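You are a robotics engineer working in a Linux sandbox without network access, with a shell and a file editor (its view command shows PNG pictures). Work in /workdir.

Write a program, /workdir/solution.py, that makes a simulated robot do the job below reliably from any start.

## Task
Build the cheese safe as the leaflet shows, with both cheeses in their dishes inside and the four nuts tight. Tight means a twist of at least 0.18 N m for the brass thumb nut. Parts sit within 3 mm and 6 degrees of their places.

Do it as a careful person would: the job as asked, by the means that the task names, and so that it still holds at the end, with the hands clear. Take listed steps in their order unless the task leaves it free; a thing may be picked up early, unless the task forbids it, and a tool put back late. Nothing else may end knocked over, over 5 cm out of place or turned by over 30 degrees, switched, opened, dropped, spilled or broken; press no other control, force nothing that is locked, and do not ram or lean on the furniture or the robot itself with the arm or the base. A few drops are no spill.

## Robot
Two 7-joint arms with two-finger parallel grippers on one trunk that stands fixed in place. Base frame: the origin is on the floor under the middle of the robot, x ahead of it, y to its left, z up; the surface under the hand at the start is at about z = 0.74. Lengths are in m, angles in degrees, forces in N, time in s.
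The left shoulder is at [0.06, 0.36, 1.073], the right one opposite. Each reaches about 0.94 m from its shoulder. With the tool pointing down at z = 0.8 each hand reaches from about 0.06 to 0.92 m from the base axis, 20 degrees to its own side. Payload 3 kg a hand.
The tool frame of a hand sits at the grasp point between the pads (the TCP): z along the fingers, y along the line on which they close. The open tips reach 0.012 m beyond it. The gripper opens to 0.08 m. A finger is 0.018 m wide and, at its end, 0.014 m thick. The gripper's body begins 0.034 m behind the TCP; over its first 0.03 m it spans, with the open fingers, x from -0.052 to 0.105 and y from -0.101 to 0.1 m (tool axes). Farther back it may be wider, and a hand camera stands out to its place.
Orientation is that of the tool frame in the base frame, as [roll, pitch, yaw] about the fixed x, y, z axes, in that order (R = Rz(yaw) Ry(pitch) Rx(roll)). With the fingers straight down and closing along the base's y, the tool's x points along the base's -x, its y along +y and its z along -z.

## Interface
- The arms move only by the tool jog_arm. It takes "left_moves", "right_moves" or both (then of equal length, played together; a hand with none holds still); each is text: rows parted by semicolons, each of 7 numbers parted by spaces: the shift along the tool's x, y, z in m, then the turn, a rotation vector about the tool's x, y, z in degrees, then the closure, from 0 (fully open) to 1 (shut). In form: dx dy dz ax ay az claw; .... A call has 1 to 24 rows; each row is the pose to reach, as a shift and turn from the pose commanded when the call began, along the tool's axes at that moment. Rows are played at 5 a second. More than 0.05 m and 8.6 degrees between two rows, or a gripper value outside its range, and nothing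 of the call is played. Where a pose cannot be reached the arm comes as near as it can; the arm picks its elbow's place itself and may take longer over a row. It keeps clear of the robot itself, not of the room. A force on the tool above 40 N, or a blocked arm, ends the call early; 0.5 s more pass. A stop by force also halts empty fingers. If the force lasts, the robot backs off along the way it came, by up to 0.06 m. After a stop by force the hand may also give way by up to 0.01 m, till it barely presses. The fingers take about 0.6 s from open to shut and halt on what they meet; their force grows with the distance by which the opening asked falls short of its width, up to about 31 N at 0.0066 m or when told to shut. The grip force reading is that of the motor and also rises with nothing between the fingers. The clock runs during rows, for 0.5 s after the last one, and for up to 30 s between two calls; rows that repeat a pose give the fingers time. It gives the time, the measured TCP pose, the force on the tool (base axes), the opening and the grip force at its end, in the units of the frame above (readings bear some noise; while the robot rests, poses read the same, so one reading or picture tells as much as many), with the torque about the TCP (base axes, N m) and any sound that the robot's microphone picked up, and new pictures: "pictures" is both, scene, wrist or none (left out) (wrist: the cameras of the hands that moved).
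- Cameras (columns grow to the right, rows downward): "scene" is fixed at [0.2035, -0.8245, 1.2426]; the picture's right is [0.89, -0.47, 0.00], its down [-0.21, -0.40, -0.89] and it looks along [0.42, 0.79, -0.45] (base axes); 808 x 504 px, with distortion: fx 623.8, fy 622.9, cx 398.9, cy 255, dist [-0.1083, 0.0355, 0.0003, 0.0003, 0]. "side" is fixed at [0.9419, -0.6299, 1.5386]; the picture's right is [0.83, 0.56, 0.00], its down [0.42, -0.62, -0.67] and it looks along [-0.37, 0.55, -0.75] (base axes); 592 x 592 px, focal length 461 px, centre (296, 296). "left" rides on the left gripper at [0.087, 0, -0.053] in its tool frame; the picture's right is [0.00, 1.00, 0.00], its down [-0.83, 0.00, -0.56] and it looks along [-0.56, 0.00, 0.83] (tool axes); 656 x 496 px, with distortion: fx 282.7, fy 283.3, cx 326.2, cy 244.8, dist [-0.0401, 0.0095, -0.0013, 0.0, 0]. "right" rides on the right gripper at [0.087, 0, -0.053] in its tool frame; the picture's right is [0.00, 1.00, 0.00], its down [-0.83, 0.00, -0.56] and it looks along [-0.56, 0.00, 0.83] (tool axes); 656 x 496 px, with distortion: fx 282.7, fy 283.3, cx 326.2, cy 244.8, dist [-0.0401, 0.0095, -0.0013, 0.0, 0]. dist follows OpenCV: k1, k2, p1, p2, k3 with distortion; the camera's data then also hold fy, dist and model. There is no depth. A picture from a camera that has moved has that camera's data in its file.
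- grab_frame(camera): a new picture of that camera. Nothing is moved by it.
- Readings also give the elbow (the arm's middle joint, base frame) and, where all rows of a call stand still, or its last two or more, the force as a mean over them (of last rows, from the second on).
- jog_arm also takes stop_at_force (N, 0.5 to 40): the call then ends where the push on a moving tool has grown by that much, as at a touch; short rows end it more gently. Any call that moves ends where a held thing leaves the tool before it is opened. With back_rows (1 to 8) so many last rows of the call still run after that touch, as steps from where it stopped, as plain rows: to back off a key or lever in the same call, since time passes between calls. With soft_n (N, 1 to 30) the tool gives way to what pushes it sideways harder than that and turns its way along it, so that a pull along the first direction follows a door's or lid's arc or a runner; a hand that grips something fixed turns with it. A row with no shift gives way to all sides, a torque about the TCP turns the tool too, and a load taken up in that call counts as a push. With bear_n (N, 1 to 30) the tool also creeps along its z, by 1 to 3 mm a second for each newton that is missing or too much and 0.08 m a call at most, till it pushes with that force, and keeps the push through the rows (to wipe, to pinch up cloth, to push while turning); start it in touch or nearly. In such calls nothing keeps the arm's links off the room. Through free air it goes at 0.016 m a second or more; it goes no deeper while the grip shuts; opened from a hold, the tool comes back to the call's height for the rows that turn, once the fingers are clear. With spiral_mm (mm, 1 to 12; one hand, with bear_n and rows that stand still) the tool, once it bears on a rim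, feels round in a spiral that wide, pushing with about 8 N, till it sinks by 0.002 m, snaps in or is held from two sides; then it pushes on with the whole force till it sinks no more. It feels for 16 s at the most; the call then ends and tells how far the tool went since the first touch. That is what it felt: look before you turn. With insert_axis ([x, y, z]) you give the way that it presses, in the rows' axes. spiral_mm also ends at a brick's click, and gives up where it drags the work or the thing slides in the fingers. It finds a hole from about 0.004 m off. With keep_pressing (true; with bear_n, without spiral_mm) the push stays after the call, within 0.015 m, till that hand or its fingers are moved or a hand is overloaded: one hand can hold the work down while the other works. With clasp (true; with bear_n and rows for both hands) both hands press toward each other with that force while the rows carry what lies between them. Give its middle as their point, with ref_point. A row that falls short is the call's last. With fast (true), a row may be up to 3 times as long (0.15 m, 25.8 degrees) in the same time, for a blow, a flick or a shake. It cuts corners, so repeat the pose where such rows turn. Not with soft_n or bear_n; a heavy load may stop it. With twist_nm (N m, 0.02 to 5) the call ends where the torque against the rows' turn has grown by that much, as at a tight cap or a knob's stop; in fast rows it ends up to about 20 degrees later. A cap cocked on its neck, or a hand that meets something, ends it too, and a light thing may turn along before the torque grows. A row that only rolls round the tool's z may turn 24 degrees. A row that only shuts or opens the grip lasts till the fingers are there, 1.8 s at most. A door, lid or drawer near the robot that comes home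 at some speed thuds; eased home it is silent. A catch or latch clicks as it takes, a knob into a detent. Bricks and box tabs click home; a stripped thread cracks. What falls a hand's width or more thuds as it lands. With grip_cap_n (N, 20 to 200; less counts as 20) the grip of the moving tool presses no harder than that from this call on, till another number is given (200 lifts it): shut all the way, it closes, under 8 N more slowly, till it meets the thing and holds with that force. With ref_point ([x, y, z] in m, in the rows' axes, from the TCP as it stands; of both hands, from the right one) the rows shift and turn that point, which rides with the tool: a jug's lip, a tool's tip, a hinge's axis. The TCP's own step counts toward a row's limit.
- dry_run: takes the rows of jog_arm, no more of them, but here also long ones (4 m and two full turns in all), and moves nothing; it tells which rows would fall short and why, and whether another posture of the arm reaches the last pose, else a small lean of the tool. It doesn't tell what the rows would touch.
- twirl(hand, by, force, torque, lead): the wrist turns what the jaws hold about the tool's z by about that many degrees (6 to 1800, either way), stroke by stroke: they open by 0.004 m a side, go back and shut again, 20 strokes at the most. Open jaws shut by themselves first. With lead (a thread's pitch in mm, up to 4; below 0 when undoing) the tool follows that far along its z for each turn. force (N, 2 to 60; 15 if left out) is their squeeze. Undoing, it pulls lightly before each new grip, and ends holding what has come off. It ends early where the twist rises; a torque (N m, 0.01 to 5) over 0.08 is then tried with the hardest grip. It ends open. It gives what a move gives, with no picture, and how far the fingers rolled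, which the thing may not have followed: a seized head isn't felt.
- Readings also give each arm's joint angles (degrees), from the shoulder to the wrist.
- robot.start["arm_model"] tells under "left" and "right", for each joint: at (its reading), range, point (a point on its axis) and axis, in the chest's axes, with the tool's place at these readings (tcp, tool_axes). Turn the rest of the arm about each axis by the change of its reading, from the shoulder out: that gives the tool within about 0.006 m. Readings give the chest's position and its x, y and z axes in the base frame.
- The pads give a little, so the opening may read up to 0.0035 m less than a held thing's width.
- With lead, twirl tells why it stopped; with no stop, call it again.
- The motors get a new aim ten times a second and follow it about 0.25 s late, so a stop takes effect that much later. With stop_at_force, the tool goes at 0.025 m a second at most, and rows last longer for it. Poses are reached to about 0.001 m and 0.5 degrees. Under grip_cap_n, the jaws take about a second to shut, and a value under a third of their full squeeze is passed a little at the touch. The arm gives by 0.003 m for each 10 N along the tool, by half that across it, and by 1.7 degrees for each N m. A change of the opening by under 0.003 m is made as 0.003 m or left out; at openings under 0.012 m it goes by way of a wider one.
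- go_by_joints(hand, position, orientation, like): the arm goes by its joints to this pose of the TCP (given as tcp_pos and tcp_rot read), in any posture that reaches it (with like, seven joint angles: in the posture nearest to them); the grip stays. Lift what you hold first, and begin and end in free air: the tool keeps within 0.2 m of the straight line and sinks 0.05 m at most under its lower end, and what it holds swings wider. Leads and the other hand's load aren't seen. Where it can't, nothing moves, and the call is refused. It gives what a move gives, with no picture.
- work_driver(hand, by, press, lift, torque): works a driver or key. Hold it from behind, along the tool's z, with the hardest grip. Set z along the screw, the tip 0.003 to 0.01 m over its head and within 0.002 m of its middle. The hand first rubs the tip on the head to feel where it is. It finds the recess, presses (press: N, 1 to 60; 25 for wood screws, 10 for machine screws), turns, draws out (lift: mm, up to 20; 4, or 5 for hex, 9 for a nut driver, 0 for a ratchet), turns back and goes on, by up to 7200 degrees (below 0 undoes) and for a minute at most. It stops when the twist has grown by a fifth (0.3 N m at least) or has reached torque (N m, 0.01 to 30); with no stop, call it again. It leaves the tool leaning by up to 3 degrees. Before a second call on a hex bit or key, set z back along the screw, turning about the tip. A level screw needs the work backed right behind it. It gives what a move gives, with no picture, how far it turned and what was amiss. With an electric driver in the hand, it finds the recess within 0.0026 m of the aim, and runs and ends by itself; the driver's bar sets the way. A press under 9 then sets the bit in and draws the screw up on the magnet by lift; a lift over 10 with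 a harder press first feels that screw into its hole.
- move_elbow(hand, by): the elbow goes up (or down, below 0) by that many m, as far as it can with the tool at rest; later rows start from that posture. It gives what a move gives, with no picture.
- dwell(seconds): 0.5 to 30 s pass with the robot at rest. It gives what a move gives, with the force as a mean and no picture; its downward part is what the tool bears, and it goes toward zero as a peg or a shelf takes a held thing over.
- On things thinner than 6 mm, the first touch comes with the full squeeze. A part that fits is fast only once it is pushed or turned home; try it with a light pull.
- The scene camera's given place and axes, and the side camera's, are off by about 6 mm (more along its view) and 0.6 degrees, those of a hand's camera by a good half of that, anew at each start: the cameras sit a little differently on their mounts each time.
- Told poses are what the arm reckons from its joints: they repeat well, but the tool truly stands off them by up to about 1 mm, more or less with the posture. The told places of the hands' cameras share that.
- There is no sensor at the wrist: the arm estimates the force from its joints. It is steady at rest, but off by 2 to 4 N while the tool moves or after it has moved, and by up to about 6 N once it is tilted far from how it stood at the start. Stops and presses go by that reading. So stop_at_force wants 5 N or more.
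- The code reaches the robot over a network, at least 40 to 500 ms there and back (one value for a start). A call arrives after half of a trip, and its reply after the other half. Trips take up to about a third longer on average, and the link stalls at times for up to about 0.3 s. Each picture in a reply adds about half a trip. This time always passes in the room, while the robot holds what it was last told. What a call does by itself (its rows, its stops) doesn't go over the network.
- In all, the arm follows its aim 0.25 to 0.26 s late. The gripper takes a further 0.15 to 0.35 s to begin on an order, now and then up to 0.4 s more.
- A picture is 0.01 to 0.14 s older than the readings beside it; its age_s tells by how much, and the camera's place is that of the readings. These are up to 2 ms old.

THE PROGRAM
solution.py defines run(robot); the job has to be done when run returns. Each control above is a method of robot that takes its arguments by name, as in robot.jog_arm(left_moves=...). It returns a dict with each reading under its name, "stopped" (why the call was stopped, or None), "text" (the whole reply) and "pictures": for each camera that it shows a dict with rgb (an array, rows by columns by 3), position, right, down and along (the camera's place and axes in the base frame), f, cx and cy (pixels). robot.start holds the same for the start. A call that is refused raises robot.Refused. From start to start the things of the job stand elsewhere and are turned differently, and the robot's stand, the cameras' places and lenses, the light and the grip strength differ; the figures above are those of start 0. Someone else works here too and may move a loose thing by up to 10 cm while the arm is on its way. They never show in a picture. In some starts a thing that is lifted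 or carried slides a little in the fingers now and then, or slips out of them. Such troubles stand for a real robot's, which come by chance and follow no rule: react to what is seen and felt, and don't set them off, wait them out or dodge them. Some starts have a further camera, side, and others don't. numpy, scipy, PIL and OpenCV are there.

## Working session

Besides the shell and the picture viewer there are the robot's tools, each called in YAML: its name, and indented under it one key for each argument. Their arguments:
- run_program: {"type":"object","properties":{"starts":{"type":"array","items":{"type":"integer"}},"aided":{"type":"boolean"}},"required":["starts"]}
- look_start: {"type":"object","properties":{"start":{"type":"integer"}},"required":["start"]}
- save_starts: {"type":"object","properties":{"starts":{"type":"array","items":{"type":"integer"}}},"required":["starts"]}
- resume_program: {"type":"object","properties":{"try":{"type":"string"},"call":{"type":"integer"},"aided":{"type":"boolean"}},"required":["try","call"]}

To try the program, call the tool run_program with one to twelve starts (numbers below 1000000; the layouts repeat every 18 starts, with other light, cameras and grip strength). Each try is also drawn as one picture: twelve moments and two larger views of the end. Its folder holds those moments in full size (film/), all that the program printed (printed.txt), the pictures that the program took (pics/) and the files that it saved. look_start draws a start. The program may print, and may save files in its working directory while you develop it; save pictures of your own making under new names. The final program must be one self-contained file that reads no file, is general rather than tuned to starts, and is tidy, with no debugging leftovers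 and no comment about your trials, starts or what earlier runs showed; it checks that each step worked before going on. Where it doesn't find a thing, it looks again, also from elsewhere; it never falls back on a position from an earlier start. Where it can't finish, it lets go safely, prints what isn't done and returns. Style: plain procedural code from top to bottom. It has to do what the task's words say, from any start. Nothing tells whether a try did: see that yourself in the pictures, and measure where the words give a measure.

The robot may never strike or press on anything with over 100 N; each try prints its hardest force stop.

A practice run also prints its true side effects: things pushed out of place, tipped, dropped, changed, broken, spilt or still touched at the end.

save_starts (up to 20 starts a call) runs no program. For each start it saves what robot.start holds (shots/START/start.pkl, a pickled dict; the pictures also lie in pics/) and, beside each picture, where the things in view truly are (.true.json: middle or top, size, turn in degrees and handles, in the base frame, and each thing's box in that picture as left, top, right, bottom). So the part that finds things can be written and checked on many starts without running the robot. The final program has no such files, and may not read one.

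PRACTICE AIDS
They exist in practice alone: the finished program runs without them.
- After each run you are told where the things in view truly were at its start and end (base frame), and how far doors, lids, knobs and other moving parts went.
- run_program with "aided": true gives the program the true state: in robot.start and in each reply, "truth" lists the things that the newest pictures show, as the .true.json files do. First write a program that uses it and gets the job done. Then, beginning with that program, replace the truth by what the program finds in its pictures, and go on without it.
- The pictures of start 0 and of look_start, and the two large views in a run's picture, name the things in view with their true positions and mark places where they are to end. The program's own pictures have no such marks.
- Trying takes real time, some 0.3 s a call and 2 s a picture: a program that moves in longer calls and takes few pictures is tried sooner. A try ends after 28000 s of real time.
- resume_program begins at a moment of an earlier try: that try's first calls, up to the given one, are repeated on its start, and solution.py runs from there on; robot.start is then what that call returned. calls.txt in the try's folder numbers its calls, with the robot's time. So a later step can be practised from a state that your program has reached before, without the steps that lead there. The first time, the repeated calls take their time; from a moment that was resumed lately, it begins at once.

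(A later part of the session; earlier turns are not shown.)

```bash
cd /workdir; cat src/d_shapes.py src/e_search.py
```

```text
# ---------------------------------------------------------------- the parts' outlines and bodies
# The base counts from the middle of its underside, with x along the dishes. Every other part counts from the middle
# of its top (the roof from that of its plate, with x along the handle). A post's grooves face its x and y.

def fingers_outline(eye):
    """The dark ends of the open fingers, in the tool's frame."""
    parts = []
    for sign in (1, -1):
        inner, outer = sign * (OPEN / 2 + 0.003), sign * (OPEN / 2 + 0.009)
        parts += [edge((0.009, inner, 0.0096), (0.009, outer, 0.0096), UP, DARK, 12),
                  edge((0.009, outer, 0.008), (0.009, outer, -0.005), (0, sign, 0), DARK, 12)]
    return np.vstack(parts)


def base_outline(eye):
    parts = []
    for sign in (1, -1):
        rim = ring((sign * DISH_RADIUS, 0, DISH_RIM), DISH_RADIUS, WHITE, 48)
        parts.append(rim[np.abs(rim[:, 0]) > 0.004])
    for quarter in range(4):
        turn = turned(z=90 * quarter)
        local = apply(inverse(turn), eye)
        side = [edge((PLATE_HALF, -0.097, PLATE_EDGE), (PLATE_HALF, 0.097, PLATE_EDGE), (1, 0, 0),
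                     DARK if local[0] < PLATE_HALF else LIGHT, 24),
                flanks(local, (ROD_OFFSET, ROD_OFFSET), ROD_RADIUS, ROD_TOP - 0.014, ROD_TOP - 0.002, GREY, 6)]
        parts.append(placed(turn, np.vstack(side)))
    return np.vstack(parts)


def tips_outline(eye):
    """The rods' ends over the roof."""
    parts = []
    for corner in CORNERS:
        top = ring(corner + ROD_TOP * UP, ROD_RADIUS - 0.0007, NOT_GREEN, 10)
        parts += [top[~facing(top, eye)],
                  flanks(eye, corner[:2], ROD_RADIUS, ROD_TOP - 0.009, ROD_TOP - 0.001, NOT_GREEN, 8)]
    return np.vstack(parts)


def post_outline(eye):
    outline = block(eye, (-POST_HALF, -POST_HALF, -POST_LENGTH), (POST_HALF, POST_HALF, 0), GREEN, 0.0015)
    upright = np.abs(outline[:, 5]) > 0.5
    beside_groove = np.abs(outline[:, :2]).min(1) > 0.0055
    return outline[np.where(upright, np.arange(len(outline)) % 4 == 0, beside_groove)]


def panel_outline(eye, change=GREEN):
    low, high = (-PANEL_HALF, -PANEL_THICK / 2, 0.0005 - PANEL_HEIGHT), (PANEL_HALF, PANEL_THICK / 2, -0.0005)
    outline = block(eye, low, high, change, 0.004)
    return np.vstack([outline] + [outline[np.abs(outline[:, 4]) > 0.5]] * 2)


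def board_outline(eye):
    return panel_outline(eye, ANY)


def roof_outline(eye):
    parts = [block(eye, (-ROOF_HALF, -ROOF_HALF, -ROOF_THICK), (ROOF_HALF, ROOF_HALF, 0), GREEN, 0.006, LIGHT)]
    outline = np.vstack(parts + [ring(corner, ROOF_HOLE, DARK, 10) for corner in CORNERS])
    half = np.array([HANDLE_HALF - 0.0015, HANDLE_THICK / 2 - 0.0003, 0])
    handle = block(eye, -half, half + (HANDLE_HEIGHT - 0.0013) * UP, NOT_GREEN, 0.003)
    return np.vstack([outline[~hidden(eye, outline[:, :3], body("roof", np.eye(4))[1:], 0.001)],
                      handle[handle[:, 9:].any(1)]])


def cheese_outline(eye):
    """The edge of the face that shows, and the contour of the rest."""
    if eye[2] < -CHEESE_HEIGHT / 2 - 1e-6:
        return moved(cheese_outline, flip_of("cheese"))(eye)
    parts = [flanks(eye, (0, 0), CHEESE_RADIUS, CHEESE_PROFILE[3, 1], CHEESE_PROFILE[2, 1], ANY, 6)]
    for index, (radius, height) in enumerate(CHEESE_PROFILE[1:-1]):
        circle = ring((0, 0, height), radius, ANY, 60)
        above, below = (((eye - circle[:, :3]) * (run * UP - rise * circle[:, 6:9])).sum(1) > 0
                        for run, rise in np.diff(CHEESE_PROFILE[index:index + 3], axis=0))
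        parts.append(circle[(above != below) | (above & (index == 0))])
    return np.vstack(parts)


def nut_outline(eye):
    parts, slope = [drum(eye, NUT_RADIUS, -NUT_KNURL, 0, 40)], unit(eye)[2]
    if slope < 0.3:
        parts.append(drum(eye, NUT_COLLAR, -NUT_HEIGHT, -NUT_KNURL, 20))
    if abs(slope) > 0.3:
        parts.append(ring((0, 0, -0.0007 if slope > 0 else 0.0007 - NUT_HEIGHT), NUT_HOLE, DARK, 16))
    return np.vstack(parts)


OUTLINES = {"base": base_outline, "post": post_outline, "panel": panel_outline, "board": board_outline,
            "roof": roof_outline, "cheese": cheese_outline, "nut": nut_outline}
HEIGHTS = {"post": POST_LENGTH, "panel": PANEL_HEIGHT, "board": PANEL_HEIGHT, "roof": ROOF_THICK,
           "cheese": CHEESE_HEIGHT, "nut": NUT_HEIGHT}
HALVES = {"post": (POST_HALF, POST_HALF), "panel": (PANEL_HALF, PANEL_THICK / 2), "board": (PANEL_HALF, PANEL_THICK / 2),
          "roof": (ROOF_HALF, ROOF_HALF), "cheese": (CHEESE_RADIUS, CHEESE_RADIUS), "nut": (NUT_RADIUS, NUT_RADIUS)}


def middle_of(kind):
    return pose_of((0, 0, -HEIGHTS[kind] / 2))


def flip_of(kind):
    """Turns a part end over end about its middle."""
    return pose_of((0, 0, -HEIGHTS[kind])) @ turned(x=180)


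def size_of(kind):
    """How far a part reaches from its middle."""
    return np.linalg.norm((*HALVES[kind], HEIGHTS[kind] / 2))


def body(kind, pose):
    """The boxes that a part fills."""
    if kind == "base":
        rods = [box(pose @ pose_of(corner), (-ROD_RADIUS, -ROD_RADIUS, 0), (ROD_RADIUS, ROD_RADIUS, ROD_TOP))
                for corner in CORNERS]
        return [box(pose, (-PLATE_HALF, -PLATE_HALF, 0), (PLATE_HALF, PLATE_HALF, PLATE_TOP))] + rods
    if kind == "safe":
        return [box(pose, (-ROOF_HALF, -ROOF_HALF, 0), (ROOF_HALF, ROOF_HALF, ROD_TOP + 0.004))]
    if kind == "leaflet":
        sheet = pose @ turned(x=-LEAFLET_LEAN)
        return [box(sheet, (-LEAFLET_HALF, 0, 0), (LEAFLET_HALF, 0.02, LEAFLET_HEIGHT)),
                box(pose, (-LEAFLET_HALF, 0, 0), (LEAFLET_HALF, 0.21, 0.005)),
                box(pose, (-LEAFLET_HALF, 0.1, 0), (LEAFLET_HALF, 0.21, 0.15))]
    if kind == "stand":
        return [box(pose, (-0.117, -0.027, -HOLDER_FLOOR - POST_LENGTH), (0.117, 0.027, -POST_LENGTH))]
    if kind == "rack":
        return [box(pose, (-0.092, -0.097, -HOLDER_FLOOR - PANEL_HEIGHT), (0.092, 0.097, 0.025 - PANEL_HEIGHT))]
    x, y = HALVES[kind]
    boxes = [box(pose, (-x, -y, -HEIGHTS[kind]), (x, y, 0))]
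    if kind == "roof":
        boxes.append(box(pose, (-HANDLE_HALF, -HANDLE_THICK / 2, 0), (HANDLE_HALF, HANDLE_THICK / 2, HANDLE_HEIGHT)))
    return boxes


# ---------------------------------------------------------------- finding things on the table

TOPS = {"base": 0.0, "leaflet": 0.0, "stand": HOLDER_FLOOR + POST_LENGTH, "rack": HOLDER_FLOOR + PANEL_HEIGHT,
        "roof": ROOF_THICK, "cheese": CHEESE_HEIGHT, "nut": NUT_HEIGHT}
LEAST_LIKENESS = {"base": 0.5, "leaflet": 0.35, "stand": 0.4, "rack": 0.4, "roof": 0.6, "cheese": 0.35, "nut": 0.45}
WORKSPACE = ((0.2, -0.75), (1.1, 0.75))
CELL = 0.002


def grid_over(area):
    xs, ys = (np.arange(low, high, CELL) for low, high in zip(*area))
    return np.stack(np.meshgrid(xs, ys, [TABLE], indexing="ij"), -1)[:, :, 0]


def plan_view(view, grid, height, solids=()):
    """The view as it falls on a level plane, and how much it is worth at each place there."""
    points, eye = grid + height * UP, eye_of(view)[:3, 3]
    colours, inside = colours_at(view, points)
    behind = hidden(eye, points[::3, ::3], view["solids"] + list(solids), 0.002)
    behind = ndimage.binary_dilation(behind).repeat(3, 0).repeat(3, 1)[:grid.shape[0], :grid.shape[1]]
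    rays = points - eye
    steep = np.maximum(0, -unit(rays)[..., 2] - 0.3)
    return colours, (inside & ~behind) * steep / np.maximum(np.linalg.norm(rays, axis=-1), 0.3)


def blend(views, grid, height, measure, solids=()):
    """The mean over the views of some measure of their plan views."""
    total, worth = 0.0, 0.05
    for view in views:
        colours, weight = plan_view(view, grid, height, solids)
        total, worth = total + measure(colours) * weight, worth + weight
    return (total / worth).astype(np.float32)


def stencil(size, angle=0.0):
    """Coordinates of the cells around a place, along axes turned by the angle."""
    x, y = np.meshgrid(*[np.arange(-round(size / CELL), round(size / CELL) + 1) * CELL] * 2, indexing="ij")
    cos, sin = np.cos(np.radians(angle)), np.sin(np.radians(angle))
    return cos * x + sin * y, cos * y - sin * x


def correlate(picture, weights):
    return cv2.filter2D(picture.astype(np.float32), -1, weights.astype(np.float32), borderType=cv2.BORDER_CONSTANT)


def stand_out(picture, inside, around):
    return correlate(picture, inside / inside.sum() - around / around.sum())


def edge_directions(colours):
    """Cosine and sine of twice the direction across the edges, counted from the first axis, and the edges' power."""
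    logs = np.log(colours + 10)
    dx, dy = (cv2.Sobel(logs, cv2.CV_32F, *order) / 8 for order in ((0, 1), (1, 0)))
    power = (dx * dx + dy * dy).sum(2) + 0.03 ** 2
    return (dx * dx - dy * dy).sum(2) / power, 2 * (dx * dy).sum(2) / power, power


def roundness(colours, radius):
    """How much of a circle of this radius shows around each place."""
    cosine, sine, _ = edge_directions(colours)
    x, y = stencil(radius + 2 * CELL)
    band = np.exp(-0.5 * ((np.hypot(x, y) - radius) / (0.6 * CELL)) ** 2)
    doubled = 2 * np.arctan2(y, x)
    return (correlate(cosine, band * np.cos(doubled)) + correlate(sine, band * np.sin(doubled))) / band.sum()


def nut_likeness(colours):
    radius = np.hypot(*stencil(NUT_RADIUS))
    hole = -stand_out(np.log(colours.sum(2) + 30), radius < 0.003, (radius > 0.006) & (radius < 0.011))
    return roundness(colours, NUT_RADIUS) * (0.6 + np.clip(hole, 0, 0.6)) * (1 - greenness(colours))


def cheese_likeness(colours):
    radius = np.hypot(*stencil(CHEESE_RADIUS))
    inside = (radius < 0.018) / (radius < 0.018).sum()
    yellow = (paleness(colours) < 0.3) & (colours[..., 1] > 0.72 * colours[..., 0])
    return roundness(colours, CHEESE_RADIUS - 0.001) * correlate(yellow, inside)


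def pattern(kind, angle):
    """The cells that the thing covers when seen from above, and those around it."""
    u, v = stencil(0.27 if kind == "leaflet" else 0.17, angle)
    along, across = np.abs(u), np.abs(v)
    square = np.maximum(along, across)
    if kind == "base":
        dish = np.hypot(along - DISH_RADIUS, across)
        return dish < DISH_RADIUS - 0.002, (dish > DISH_RADIUS + 0.004) & (square < 0.08)
    if kind == "stand":
        post = np.maximum(np.abs(np.abs(along - POST_PITCH) - POST_PITCH / 2), across)
        return post < POST_HALF, (post > POST_HALF + 0.004) & (post < POST_PITCH / 2)
    if kind == "rack":
        across = np.minimum(across, np.abs(across - PANEL_PITCH))
        return ((along < PANEL_HALF) & (across < 0.003),
                (along < PANEL_HALF + 0.02) & (across < 0.022) & ((across > 0.009) | (along > PANEL_HALF + 0.003)))
    if kind == "leaflet":
        return ((along < LEAFLET_HALF) & (v > 0) & (v < 0.03),
                (along < LEAFLET_HALF + 0.05) & (v > -0.015) & (v < np.where(along > LEAFLET_HALF + 0.005, 0.03, -0.003)))
    return square < ROOF_HALF, (square > ROOF_HALF + 0.004) & (square < ROOF_HALF + 0.016)


def likeness(kind, views, grid, solids):
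    """Maps of how well the thing matches at each place, one for each turn of it that is tried."""
    if kind in ("nut", "cheese"):
        return [(0, blend(views, grid, TOPS[kind], nut_likeness if kind == "nut" else cheese_likeness, solids))]
    if kind == "leaflet":
        paper, wood = (blend(views, grid, 0.0, measure, solids) for measure in (paleness, woodness))
        patterns = ((angle, *pattern(kind, angle)) for angle in range(0, 360, 4))
        return ((angle, correlate(paper, inside / inside.sum()) * correlate(wood, around / around.sum()))
                for angle, inside, around in patterns)
    if kind == "base":
        picture = blend(views, grid, DISH_RIM, lambda colours: paleness(colours) * (1 - greenness(colours)))
    elif kind == "stand":
        picture = np.min([blend(views, grid, TOPS[kind] - drop, greenness) for drop in (0.002, 0.04, 0.08)], 0)
    else:
        picture = blend(views, grid, TOPS[kind] - 0.002, greenness)
    angles = range(0, 90 if kind == "roof" else 180, 6 if kind == "base" else 2)
    return ((angle, stand_out(picture, *pattern(kind, angle))) for angle in angles)


def search(kind, views, count, area=WORKSPACE, solids=()):
    """The places most like the thing, outside the given boxes, the best first."""
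    grid = grid_over(area)
    scores, angles = np.zeros(grid.shape[:2]), np.zeros(grid.shape[:2])
    for angle, score in likeness(kind, views, grid, solids):
        angles[score > scores] = angle
        scores = np.maximum(scores, score)
    scores[floor_distance(solids, grid) < 0.005] = 0
    places = []
    while len(places) < count and scores.max() > LEAST_LIKENESS[kind]:
        best = np.unravel_index(np.argmax(scores), scores.shape)
        places.append(pose_of(grid[best] + TOPS[kind] * UP, angles[best]))
        scores[floor_distance(body(kind, places[-1]), grid) < 0.02] = 0
    return places


def scan_near(views, shape, pose, span, step, solids):
    """The best match within the span of the pose, and within two steps of its turn."""
    turns = [pose @ turned(z=turn) for turn in np.unique(step * np.arange(-2, 3))]
    shifts = np.array([(x, y, 0) for x, y in itertools.product(np.linspace(-span, span, 17), repeat=2)])
    return scan(views, shape, turns, shifts, solids)


def scan_wide(views, shape, pose, solids):
    """A rough match within a hand's length of the pose."""
    turns = [pose @ turned(z=turn) for turn in range(-20, 21, 4)]
    shifts = np.array([(x, y, 0) for x, y in itertools.product(np.linspace(-0.12, 0.12, 49), repeat=2)])
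    return scan(views, lambda eye: shape(eye)[::2], turns, shifts, solids, 3)


def standing(kind, views, pose, solids=(), span=0.008):
    """Fits a part that keeps the height and the lean of the pose given, and stands within the span of it."""
    step, level = {"nut": 0, "cheese": 0, "post": 3}.get(kind, 1), pose_of(pose[:3, 3])
    shape = moved(OUTLINES[kind], inverse(level) @ pose)
    found, share = fit(views, shape, scan_near(views, shape, level, span, step, solids),
                       (0.002, 0.002, 0.001 * (kind == "roof"), 0, 0, step), (3, 2, 1.5), solids)
    return found @ inverse(level) @ pose, share


def handle_along_x(views, roof):
    """The roof's pose, turned so that x runs along its handle."""
    bar = np.array([[(x, 0, HANDLE_HEIGHT) for x in np.linspace(-0.025, 0.025, 11)]])
    turns = [roof, roof @ turned(z=90)]
    return min(turns, key=lambda turn: sum((greenness(colours) * inside).sum() for colours, inside in
                                           (colours_at(view, apply(turn, bar)) for view in views)))


def grooves_along_xy(view, post):
    """The post's pose, turned so that its grooves face x and y."""
    def patch(x, y):
        spots = np.array([[(x + dx, y + dy, 0) for dx in (-0.001, 0, 0.001) for dy in (-0.001, 0, 0.001)]])
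        return np.log(colours_at(view, apply(post, spots))[0][0] + 10)

    paint = np.median(np.vstack([patch(x, y) for x in (-0.009, 0.009) for y in (-0.009, 0.009)]), 0)
    odd = [np.abs(patch(x, y) - paint).mean() for x, y in ((0.009, 0), (0, 0.009), (-0.009, 0), (0, -0.009))]
    return post @ turned(z=np.degrees(np.arctan2(np.sign(odd[1] - odd[3]), np.sign(odd[0] - odd[2]))) - 45)


def board_beside(views, panels):
    """The back board stands in the rack's last slot, at one end of the row of gauze panels."""
    ends = [panel @ pose_of((0, y, 0)) for panel, y in ((panels[0], -PANEL_PITCH), (panels[-1], PANEL_PITCH))]
    solids = [solid for panel in panels for solid in body("panel", panel)]
    return max(ends, key=lambda end: standing("board", views, end, solids, 0.002)[1])


def find_table(views, solids=()):
    """Maps how far each place lies inside the table's edge, and notes how far the table goes to each side."""
    grid = grid_over(WORKSPACE)
    top = (blend(views, grid, 0.0, woodness) > 0.4) | (floor_distance(solids, grid) < 0.03)
    top = ndimage.binary_fill_holes(ndimage.binary_opening(ndimage.binary_closing(top, iterations=4), iterations=8))
    now["margin"] = ndimage.distance_transform_edt(top) * CELL
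    across = grid[0, top.mean(0) > 0.2, 1]
    now["ends"] = {hand: np.max(across * SIDE[hand], initial=NEAREST_END) for hand in HANDS}


def look_up(values, points):
    """The values of a map of the workspace under the points."""
    cells = ((np.asarray(points)[..., :2] - WORKSPACE[0]) / CELL).round().astype(int)
    cells = np.clip(cells, 0, np.array(values.shape) - 1)
    return values[cells[..., 0], cells[..., 1]]


def margin_at(points):
    return look_up(now["margin"], points)
```

```bash
cd /workdir; cat src/f_survey.py src/g_plan.py
```

```text
# ---------------------------------------------------------------- the first look around

# Places from which both hands look at the table: x, y on their own side, height over the table, yaw, tilt.
LOOKOUTS = ((0.74, 0.3, 0.38, 0, -15), (0.42, 0.36, 0.41, 0, -20), (0.6, 0.22, 0.36, -50, -10),
            (0.72, 0.36, 0.33, -110, -10), (0.45, 0.3, 0.34, 40, -10))


def new_part(kind, pose):
    return {"kind": kind, "pose": pose, "home": pose, "done": False, "lost": False}


def parts(kind=None, done=None):
    return [part for part in now["parts"] if kind in (None, part["kind"]) and done in (None, part["done"])]


def bodies(group):
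    return [solid for part in group for solid in body(part["kind"], part["pose"])]


def obstacles(but=None):
    """The boxes of everything on the table but the part given."""
    return now["fixtures"] + body("base", now["base"]) + bodies(part for part in parts() if part is not but)


def look_around(index):
    x, y, height, yaw, tilt = LOOKOUTS[index]
    for hand in HANDS:
        if tool(hand)[1, 3] * SIDE[hand] < 0.1:
            rest(hand)
    goals = {hand: tool_pose((x, y * SIDE[hand], TABLE + height), yaw * SIDE[hand], tilt) for hand in HANDS}
    move_both({hand: within_reach(hand, off_the_walls(goal)) for hand, goal in goals.items()}, settle=1)
    return [look(hand) for hand in HANDS]


def balance_colours(views):
    grid = grid_over(((0.4, -0.45), (0.85, 0.45)))[::4, ::4]
    for hand in HANDS:
        own = [view for view in views if view["name"] == hand]
        colours = np.vstack([colours[weight > 0] for colours, weight in (plan_view(view, grid, 0.0) for view in own)])
        now["balance"][hand] = (WOOD / np.median((colours + 1) / (colours[:, :1] + 1), 0)).astype(np.float32)
        for view in own:
            view["rgb"] *= now["balance"][hand]


def find_base(views):
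    fits = [standing("base", views, pose, span=0.01) for pose in search("base", views, 3)]
    return max(fits, key=lambda result: result[1])[0] if fits else None


def look_at_base(hand):
    """Views of the base with the hand turned and shifted in several ways."""
    views, centre = [], now["base"][:3, 3]
    rest(OTHER[hand])
    for turn, aside, height in ((40, 0, 0.215), (-40, 0.08, 0.27), (-40, -0.08, 0.3), (-120, 0, 0.215)):
        goal = tool_pose(centre + height * UP, bearing(hand, centre) + turn * SIDE[hand]) @ pose_of((0, aside, 0))
        goal, level = within_reach(hand, goal, 0.03), 0 if views else TRAVEL_HEIGHT
        move(hand, raised(tool(hand), level), raised(goal, level), goal, settle=1)
        views.append(look(hand))
    return views


def calibrate(hand, views):
    """Finds from these views of the base where the hand's camera really sits. Returns whether that worked."""
    mount = now["mount"][hand]
    pose, share = fit(views, base_outline, now["base"], (0.01, 0.01, 0, 0, 0, 3), (12, 8, 5, 4, 3, 2, 1.5), calibrate=True)
    if share > 0.72:
        now["base"] = pose
    else:
        now["mount"][hand] = mount
    return share > 0.72


def find_parts(views):
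    """Lists the kit's parts and what else stands in the way. Returns whether all of the kit was found."""
    now["parts"], now["fixtures"] = [], []
    beside = now["base"][1, 3]
    for leaflet in search("leaflet", views, 1, ((0.2, beside - 0.45), (1.15, beside + 0.45)), obstacles()):
        now["fixtures"] += body("leaflet", leaflet)
    for thing, count in (("roof", 1), ("stand", 1), ("rack", 1), ("cheese", 2), ("nut", 4)):
        solids = obstacles()
        poses = search(thing, views, count, solids=solids)
        if len(poses) < count:
            print("Not found yet:", thing)
            return False
        kind = {"stand": "post", "rack": "panel"}.get(thing, thing)
        if thing == "stand":
            now["fixtures"] += body("stand", poses[0])
            poses = [poses[0] @ pose_of((step * POST_PITCH, 0, 0)) for step in (-1.5, -0.5, 0.5, 1.5)]
        if thing == "rack":
            poses = [poses[0] @ pose_of((0, step * PANEL_PITCH, 0)) for step in (-1, 0, 1)]
        poses = [standing(kind, views, pose, solids)[0] for pose in poses]
        if thing == "roof":
            poses = [handle_along_x(views, poses[0])]
        now["parts"] += [new_part(kind, pose) for pose in poses]
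        if thing == "rack":
            board = board_beside(views, poses)
            now["parts"].append(new_part("board", board))
            now["fixtures"] += body("rack", shifted(poses[1], (board - poses[1])[:3, 3] / 4))
    find_table(views, obstacles())
    for hand, end in now["ends"].items():
        now["fixtures"].append((pose_of((0.6, (end + 0.22) * SIDE[hand], TABLE)), np.array([0.8, 0.2, 1.0])))
    return True


def survey(start):
    """Finds the base, calibrates both hand cameras on it and finds the parts. Looks from more places if need be."""
    views = [view_of(hand, start["pictures"][hand]) for hand in HANDS]
    move_both({hand: within_reach(hand, off_the_walls(raised(tool(hand), TABLE + 0.33))) for hand in HANDS})
    views += look_around(0) + look_around(1)
    balance_colours(views)
    find_table(views)
    now["base"], waiting = find_base(views), list(HANDS)
    for index in range(2, len(LOOKOUTS) + 1):
        while waiting and now["base"] is not None:
            views += look_at_base(waiting[0])
            if not calibrate(waiting[0], views[-4:]):
                break
            waiting.pop(0)
        if not waiting and find_parts(views):
            return True
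        if index < len(LOOKOUTS):
            views += look_around(index)
            now["base"] = find_base(views[-3:]) if waiting else now["base"]
    return False


# ---------------------------------------------------------------- choosing how to hold a part

# For each kind: how far under its top the TCP goes, the turn after which the part looks the same, and how far it
# has to go straight up to come free.
GRIP_DEPTH = {"cheese": 0.014, "post": 0.005, "panel": 0.008, "board": 0.008, "roof": -0.017, "nut": 0.001}
SYMMETRY = {"cheese": 15, "post": 360, "panel": 180, "board": 180, "roof": 180, "nut": 15}
LIFT = {"cheese": 0.05, "post": 0.13, "panel": 0.11, "board": 0.11, "roof": 0.05, "nut": 0.05}
FLAT, ROUND = ("panel", "board"), ("cheese", "nut")
TILTS = (0, 12, -12, 21, -21, 28, -28, 35, -35, 42, -42)
# A part that has fallen over is held at a steeper tilt, round one of these points: x, and depth under its top.
STEEP_TILTS = [sign * tilt for sign in (1, -1) for tilt in (45, 55, 65, 78, 90, 102, 115, 125, 135, 145, 155, 165, 180)]
PIVOTS = {"cheese": [(0, 0.019)], "post": [(0, 0.012), (0, 0.05), (0, 0.088)], "nut": [(0, 0.004), (0, 0.012)],
          "panel": [(0.06, 0.014), (-0.06, 0.014)], "board": [(0.06, 0.014), (-0.06, 0.014)], "roof": []}
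# The slots of the rack have this much play.
LEANS = (0, 3, -3, 6, -6, 9, -9)
AWKWARD, HOPELESS = 3, 20


@functools.cache
def grips(kind):
    """The ways to hold a part, each with the tool's pose in the part's frame and the width between the pads."""
    if kind in ROUND:
        widths = {yaw: 2 * HALVES[kind][0] for yaw in range(0, 360, 15)}
    elif kind == "post":
        widths = {yaw: 2 * POST_HALF for yaw in range(0, 360, 90)}
    elif kind == "roof":
        widths = {0: HANDLE_THICK, 180: HANDLE_THICK, 90: 2 * HANDLE_HALF, 270: 2 * HANDLE_HALF}
    else:
        widths = {0: PANEL_THICK, 180: PANEL_THICK}
    holds = [(tool_pose((offset, 0, 0.002 * (tilt != 0) - GRIP_DEPTH[kind]), 0, tilt), tilt, 30 * abs(offset))
             for tilt, offset in itertools.product(TILTS, (0, -0.03, -0.055) if kind in FLAT else (0,))]
    for tilt, (x, depth) in itertools.product(STEEP_TILTS, PIVOTS[kind]):
        back = 0.004 * abs(np.sin(np.radians(2 * tilt))) + (0.003 if kind == "nut" else 0.005)
        pose = tool_pose((x, 0, -depth), 0, tilt) @ pose_of((0, 0, -back))
        palm = hand_balls(0.0)[6:]
        if (box_distance(body(kind, np.eye(4))[0], apply(pose, palm[:, :3])) > palm[:, 3] + 0.003).all():
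            holds.append((pose, tilt, 1.0))
    return [{"pose": turned(z=yaw) @ pose, "yaw": yaw, "tilt": tilt, "key": (yaw % SYMMETRY[kind], index),
             "width": widths[yaw], "opening": min(OPEN, widths[yaw] + (0.016 if kind == "post" else 0.025)),
             "cost": cost + 1.0 * (widths[yaw] > 0.06)}
            for yaw in widths for index, (pose, tilt, cost) in enumerate(holds)]


def pose_costs(hand, poses, openings, solids, lift):
    """How awkward each pose is; infinite where the arm can't be there and lift from there, or would touch something."""
    other_arm = box(pose_of(rest_pose(OTHER[hand])[:3, 3]), (-0.4, -0.125, -0.15), (0.08, 0.125, 0.4))
    poses = np.reshape(poses, (-1, 4, 4))
    clear = clearances(hand, poses, openings, solids + [other_arm])
    _, forearm, spare = forearm_at(hand, poses)
    spare = np.minimum(spare, spare_reach(hand, shifted(poses, lift * UP)))
    tilt, axis = tilt_of(poses), poses[:, :3, 2]
    turn = np.abs(wrist_turn(hand, poses)) + 0.3 * np.maximum(0, tilt - 20)
    across = np.maximum(0, -poses[:, 1, 3] * SIDE[hand])
    bend = dot(np.cross(forearm, axis), unit(np.cross(UP, forearm)))[:, 0]
    costs = ((np.clip(1 - clear / 0.025, 0, 1) ** 2).sum(1) + (turn / 120) ** 4 + np.clip(1 - spare / 0.03, 0, 1) ** 2
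             + 4 * across + 20 * np.maximum(0, dot(forearm, axis)[:, 0] - 0.92) + 0.5 * (tilt > 10) + tilt / 20)
    possible = (clear.min(1) > 0.002) & (spare > 0.005) & (turn < 150) & (across < 0.25) & (bend > -0.2)
    return np.where(possible, costs, np.inf)


def grips_at(hand, kind, ways, poses, solids):
    """Which of these grips the hand can use on a part at any of the poses: cost, the pose's index, grip."""
    tools = np.reshape(poses, (-1, 1, 4, 4)) @ np.reshape([grip["pose"] for grip in ways], (-1, 4, 4))
    places, picks = np.nonzero((tilt_of(tools) < 62) & (np.abs(tools[..., 2, 1]) < 0.75))
    costs = pose_costs(hand, tools[places, picks], [ways[pick]["opening"] for pick in picks], solids, LIFT[kind])
    return [(cost + ways[pick]["cost"], place, ways[pick])
            for cost, place, pick in zip(costs, places, picks) if np.isfinite(cost)]


def cheapest(options):
    """The best of these for each distinct way to hold the part."""
    return {option[2]["key"]: option for option in sorted(options, key=lambda option: -option[0])}


def upright_grips(kind):
    return [grip for grip in grips(kind) if grip["tilt"] in TILTS]


def plan_for(part, targets, ways):
    """The best hand and one of these grips to carry the part to one of the targets, or None.

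    A grip or a hand that has been tried again and again counts as worse.
    """
    kind, solids, plans = part["kind"], obstacles(part), []
    leaning = [part["pose"] @ turned(x=lean) for lean in (LEANS if kind in FLAT else (0,))]
    for hand in HANDS:
        tried = [key for who, key in now["tried"] if who == hand]
        picks = cheapest((cost + (LEANS[index] / 3) ** 2, index, grip)
                         for cost, index, grip in grips_at(hand, kind, ways, leaning, solids))
        puts = cheapest(grips_at(hand, kind, [grip for grip in ways if grip["key"] in picks], targets, solids))
        for key, (put_cost, target, alike) in puts.items():
            pick_cost, lean, grip = picks[key]
            cost = pick_cost + put_cost + 3 * max(0, tried.count(key) - 1) + max(0, len(tried) - 2)
            plans.append({"cost": cost, "hand": hand, "grip": grip, "held": inverse(grip["pose"]),
                          "pick": turned(x=LEANS[lean]) @ grip["pose"],
                          "target": targets[target] @ turned(z=alike["yaw"] - grip["yaw"])})
    return min(plans, key=lambda plan: plan["cost"], default=None)


def seats(kind):
    """Where the parts of a kind belong, in the base's frame."""
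    quarters = [turned(z=90 * quarter) for quarter in range(4)]
    if kind == "cheese":
        return [pose_of((sign * DISH_RADIUS, 0, DISH_FLOOR + CHEESE_HEIGHT)) for sign in (1, -1)]
    if kind == "post":
        return [turn @ pose_of((-ROD_OFFSET, -ROD_OFFSET, PLATE_TOP + POST_LENGTH)) for turn in quarters]
    if kind == "roof":
        return [pose_of((0, 0, ROOF_TOP))]
    if kind == "nut":
        return [pose_of(corner + (ROOF_TOP + NUT_HEIGHT + NUT_THREAD) * UP) for corner in CORNERS]
    return [turn @ pose_of((0, ROD_OFFSET, SILL_TOP + PANEL_HEIGHT)) for turn in quarters[::2 if kind == "board" else 1]]


def free_seats(kind):
    taken = [part["pose"] for part in parts(done=True) if HALVES[part["kind"]] == HALVES[kind]]
    return [now["base"] @ seat for seat in seats(kind) if all(gap(now["base"] @ seat, pose) > 0.02 for pose in taken)]


# ---------------------------------------------------------------- choosing places on the table

def footprint(half):
    """Points that cover a square."""
    steps = np.linspace(-half, half, 2 * int(half / 0.02) + 3)
    return np.array([(x, y, 0) for x, y in itertools.product(steps, steps)])


def swept(shift):
    """The boxes that the base fills as it slides by this much."""
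    shares = np.linspace(0, 1, int(np.linalg.norm(shift) / 0.02) + 2)
    return [body("safe", shifted(now["base"], share * shift))[0] for share in shares]


def in_the_way(shift):
    """The parts on the table that the base would brush as it slides by this much."""
    path, brushed = swept(shift), []
    for part in parts("cheese", False) + parts("roof", False) + parts("nut", False):
        points = apply(part["pose"], footprint(HALVES[part["kind"]][0]))
        if floor_distance(path, points).min() < min(0.008, floor_distance(path[:1], points).min() - 0.001):
            brushed.append(part)
    return brushed


def ways_to_take(part):
    """The costs of taking the part once the racks are empty, with the middles and radii of the arm's balls."""
    kind, costs, middles = part["kind"], [], []
    for hand in HANDS:
        options = grips_at(hand, kind, upright_grips(kind), [part["pose"]], now["fixtures"])
        tools = np.reshape([part["pose"] @ grip["pose"] for _, _, grip in options], (-1, 4, 4))
        balls, radii = arm_balls(hand, tools, [grip["opening"] for _, _, grip in options])
        costs, middles = costs + [cost for cost, _, _ in options], middles + [balls]
    return np.array(costs), np.vstack(middles), radii


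def trouble_beside(base, ways):
    """The least cost among these ways that the finished safe leaves open."""
    costs, middles, radii = ways
    clear = (box_distance(body("safe", base)[0], middles) - radii).min(1)
    return costs[clear > 0.008].min(initial=HOPELESS)


def best_shift():
    """How to slide the base so that both hands reach its rods and the parts around it, at the least trouble."""
    plate = apply(now["base"], footprint(PLATE_HALF))
    least = min(0.015, floor_distance(now["fixtures"], plate).min() - 0.001)
    late = [(part, ways_to_take(part)) for part in parts("roof", False) + parts("nut", False)]
    best_cost, best = np.inf, np.zeros(3)
    for shift in 0.02 * np.array(list(itertools.product(range(-15, 6), range(-15, 16), [0]))):
        base = shifted(now["base"], shift)
        rods = apply(base, CORNERS)
        spans = np.array([np.linalg.norm((rods - now["shoulder"][hand])[:, :2], axis=1) for hand in HANDS])
        room = min([0.14] + [box_distance(solid, rods + 0.2 * UP).min() for solid in now["fixtures"]])
        cost = (8 * np.linalg.norm(shift) + 1.5 * shift.any() + 100 * max(0.0, spans.max() - 0.765)
                + 100 * max(0.0, 0.36 - spans.min()) + 200 * (0.14 - room))
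        path = plate + np.linspace(0, 1, 16)[:, None, None] * shift
        if cost > best_cost or shift.any() and (floor_distance(now["fixtures"], path).min() < least
                                                or margin_at(path[-1]).min() < 0.03):
            continue
        brushed = in_the_way(shift)
        cost += sum(10 if part["kind"] == "roof" else 2 for part in brushed)
        cost += sum(0.5 if any(part is other for other in brushed) else 0.5 * trouble_beside(base, ways)
                    for part, ways in late)
        if cost < best_cost:
            best_cost, best = cost, shift
    return best


def free_spots(part, keep_clear=()):
    """Some places on the table, near the part, from which it will be easy to take."""
    size = size_of(part["kind"])
    grid = grid_over(WORKSPACE)[::10, ::10].reshape(-1, 3)
    solids = obstacles(part) + body("safe", now["base"]) + list(keep_clear)
    tall = [(frame, half) for frame, half in solids if frame[2, 3] + np.abs(frame[2, :3]) @ half > TABLE + 0.05]
    spans = np.min([np.linalg.norm((grid - now["shoulder"][hand])[:, :2], axis=1) for hand in HANDS], 0)
    costs = (np.linalg.norm((grid - part["pose"][:3, 3])[:, :2], axis=1) + 5 * np.maximum(0, np.abs(spans - 0.54) - 0.16)
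             + 5 * np.maximum(0, 0.13 - floor_distance(tall, grid)) + 5 * np.maximum(0, 0.1 - margin_at(grid)))
    costs[(floor_distance(solids, grid) < size + 0.035) | (margin_at(grid) < size + 0.02)] = np.inf
    spots = []
    while len(spots) < 5 and np.isfinite(costs.min()):
        spots.append(grid[np.argmin(costs)])
        costs[np.linalg.norm(grid - spots[-1], axis=1) < 0.06] = np.inf
    return spots


def laid(kind, spot, turn):
    """The pose of a part that is turned so and touches the table, with its middle over the spot."""
    x, y, z = np.abs(turn[2, :3] * (*HALVES[kind], HEIGHTS[kind] / 2))
    return pose_of(spot + (z + (np.hypot(x, y) if kind in ROUND else x + y)) * UP) @ turn @ inverse(middle_of(kind))


def raising_costs(part, poses):
    """How awkward it would be to stand the part up from each of these lying poses."""
    kind, solids, costs = part["kind"], obstacles(part), np.full(len(poses), np.inf)
    for hand in HANDS:
        puts = cheapest(grips_at(hand, kind, grips(kind), resting_poses(part, 0), solids))
        for cost, index, grip in grips_at(hand, kind, [grip for grip in grips(kind) if grip["key"] in puts], poses, solids):
            costs[index] = min(costs[index], cost + puts[grip["key"]][0])
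    return costs


def resting_poses(part, slant, keep_clear=()):
    """Poses in which to leave the part on a free spot, its axis at the slant. A round part may tip the last bit."""
    kind = part["kind"]
    places = [(spot, turned(z=yaw_of(part["pose"]) + yaw) @ turned(y=slant))
              for spot in free_spots(part, keep_clear) for yaw in range(0, 360, 30)]
    if slant == 90 and places:
        costs = raising_costs(part, [laid(kind, spot, turn) for spot, turn in places])
        places = [place for place, cost in zip(places, costs) if cost < costs.min() + 1.5]
    shorts = (0, 18) if kind in ROUND and lean_of(part["pose"]) > slant + 45 else (0,)
    rolls = range(0, 360, 90) if kind == "post" and slant == 90 else (0,)
    return [laid(kind, spot, turn @ turned(y=short) @ turned(z=roll))
            for (spot, turn), short, roll in itertools.product(places, shorts, rolls)]
```

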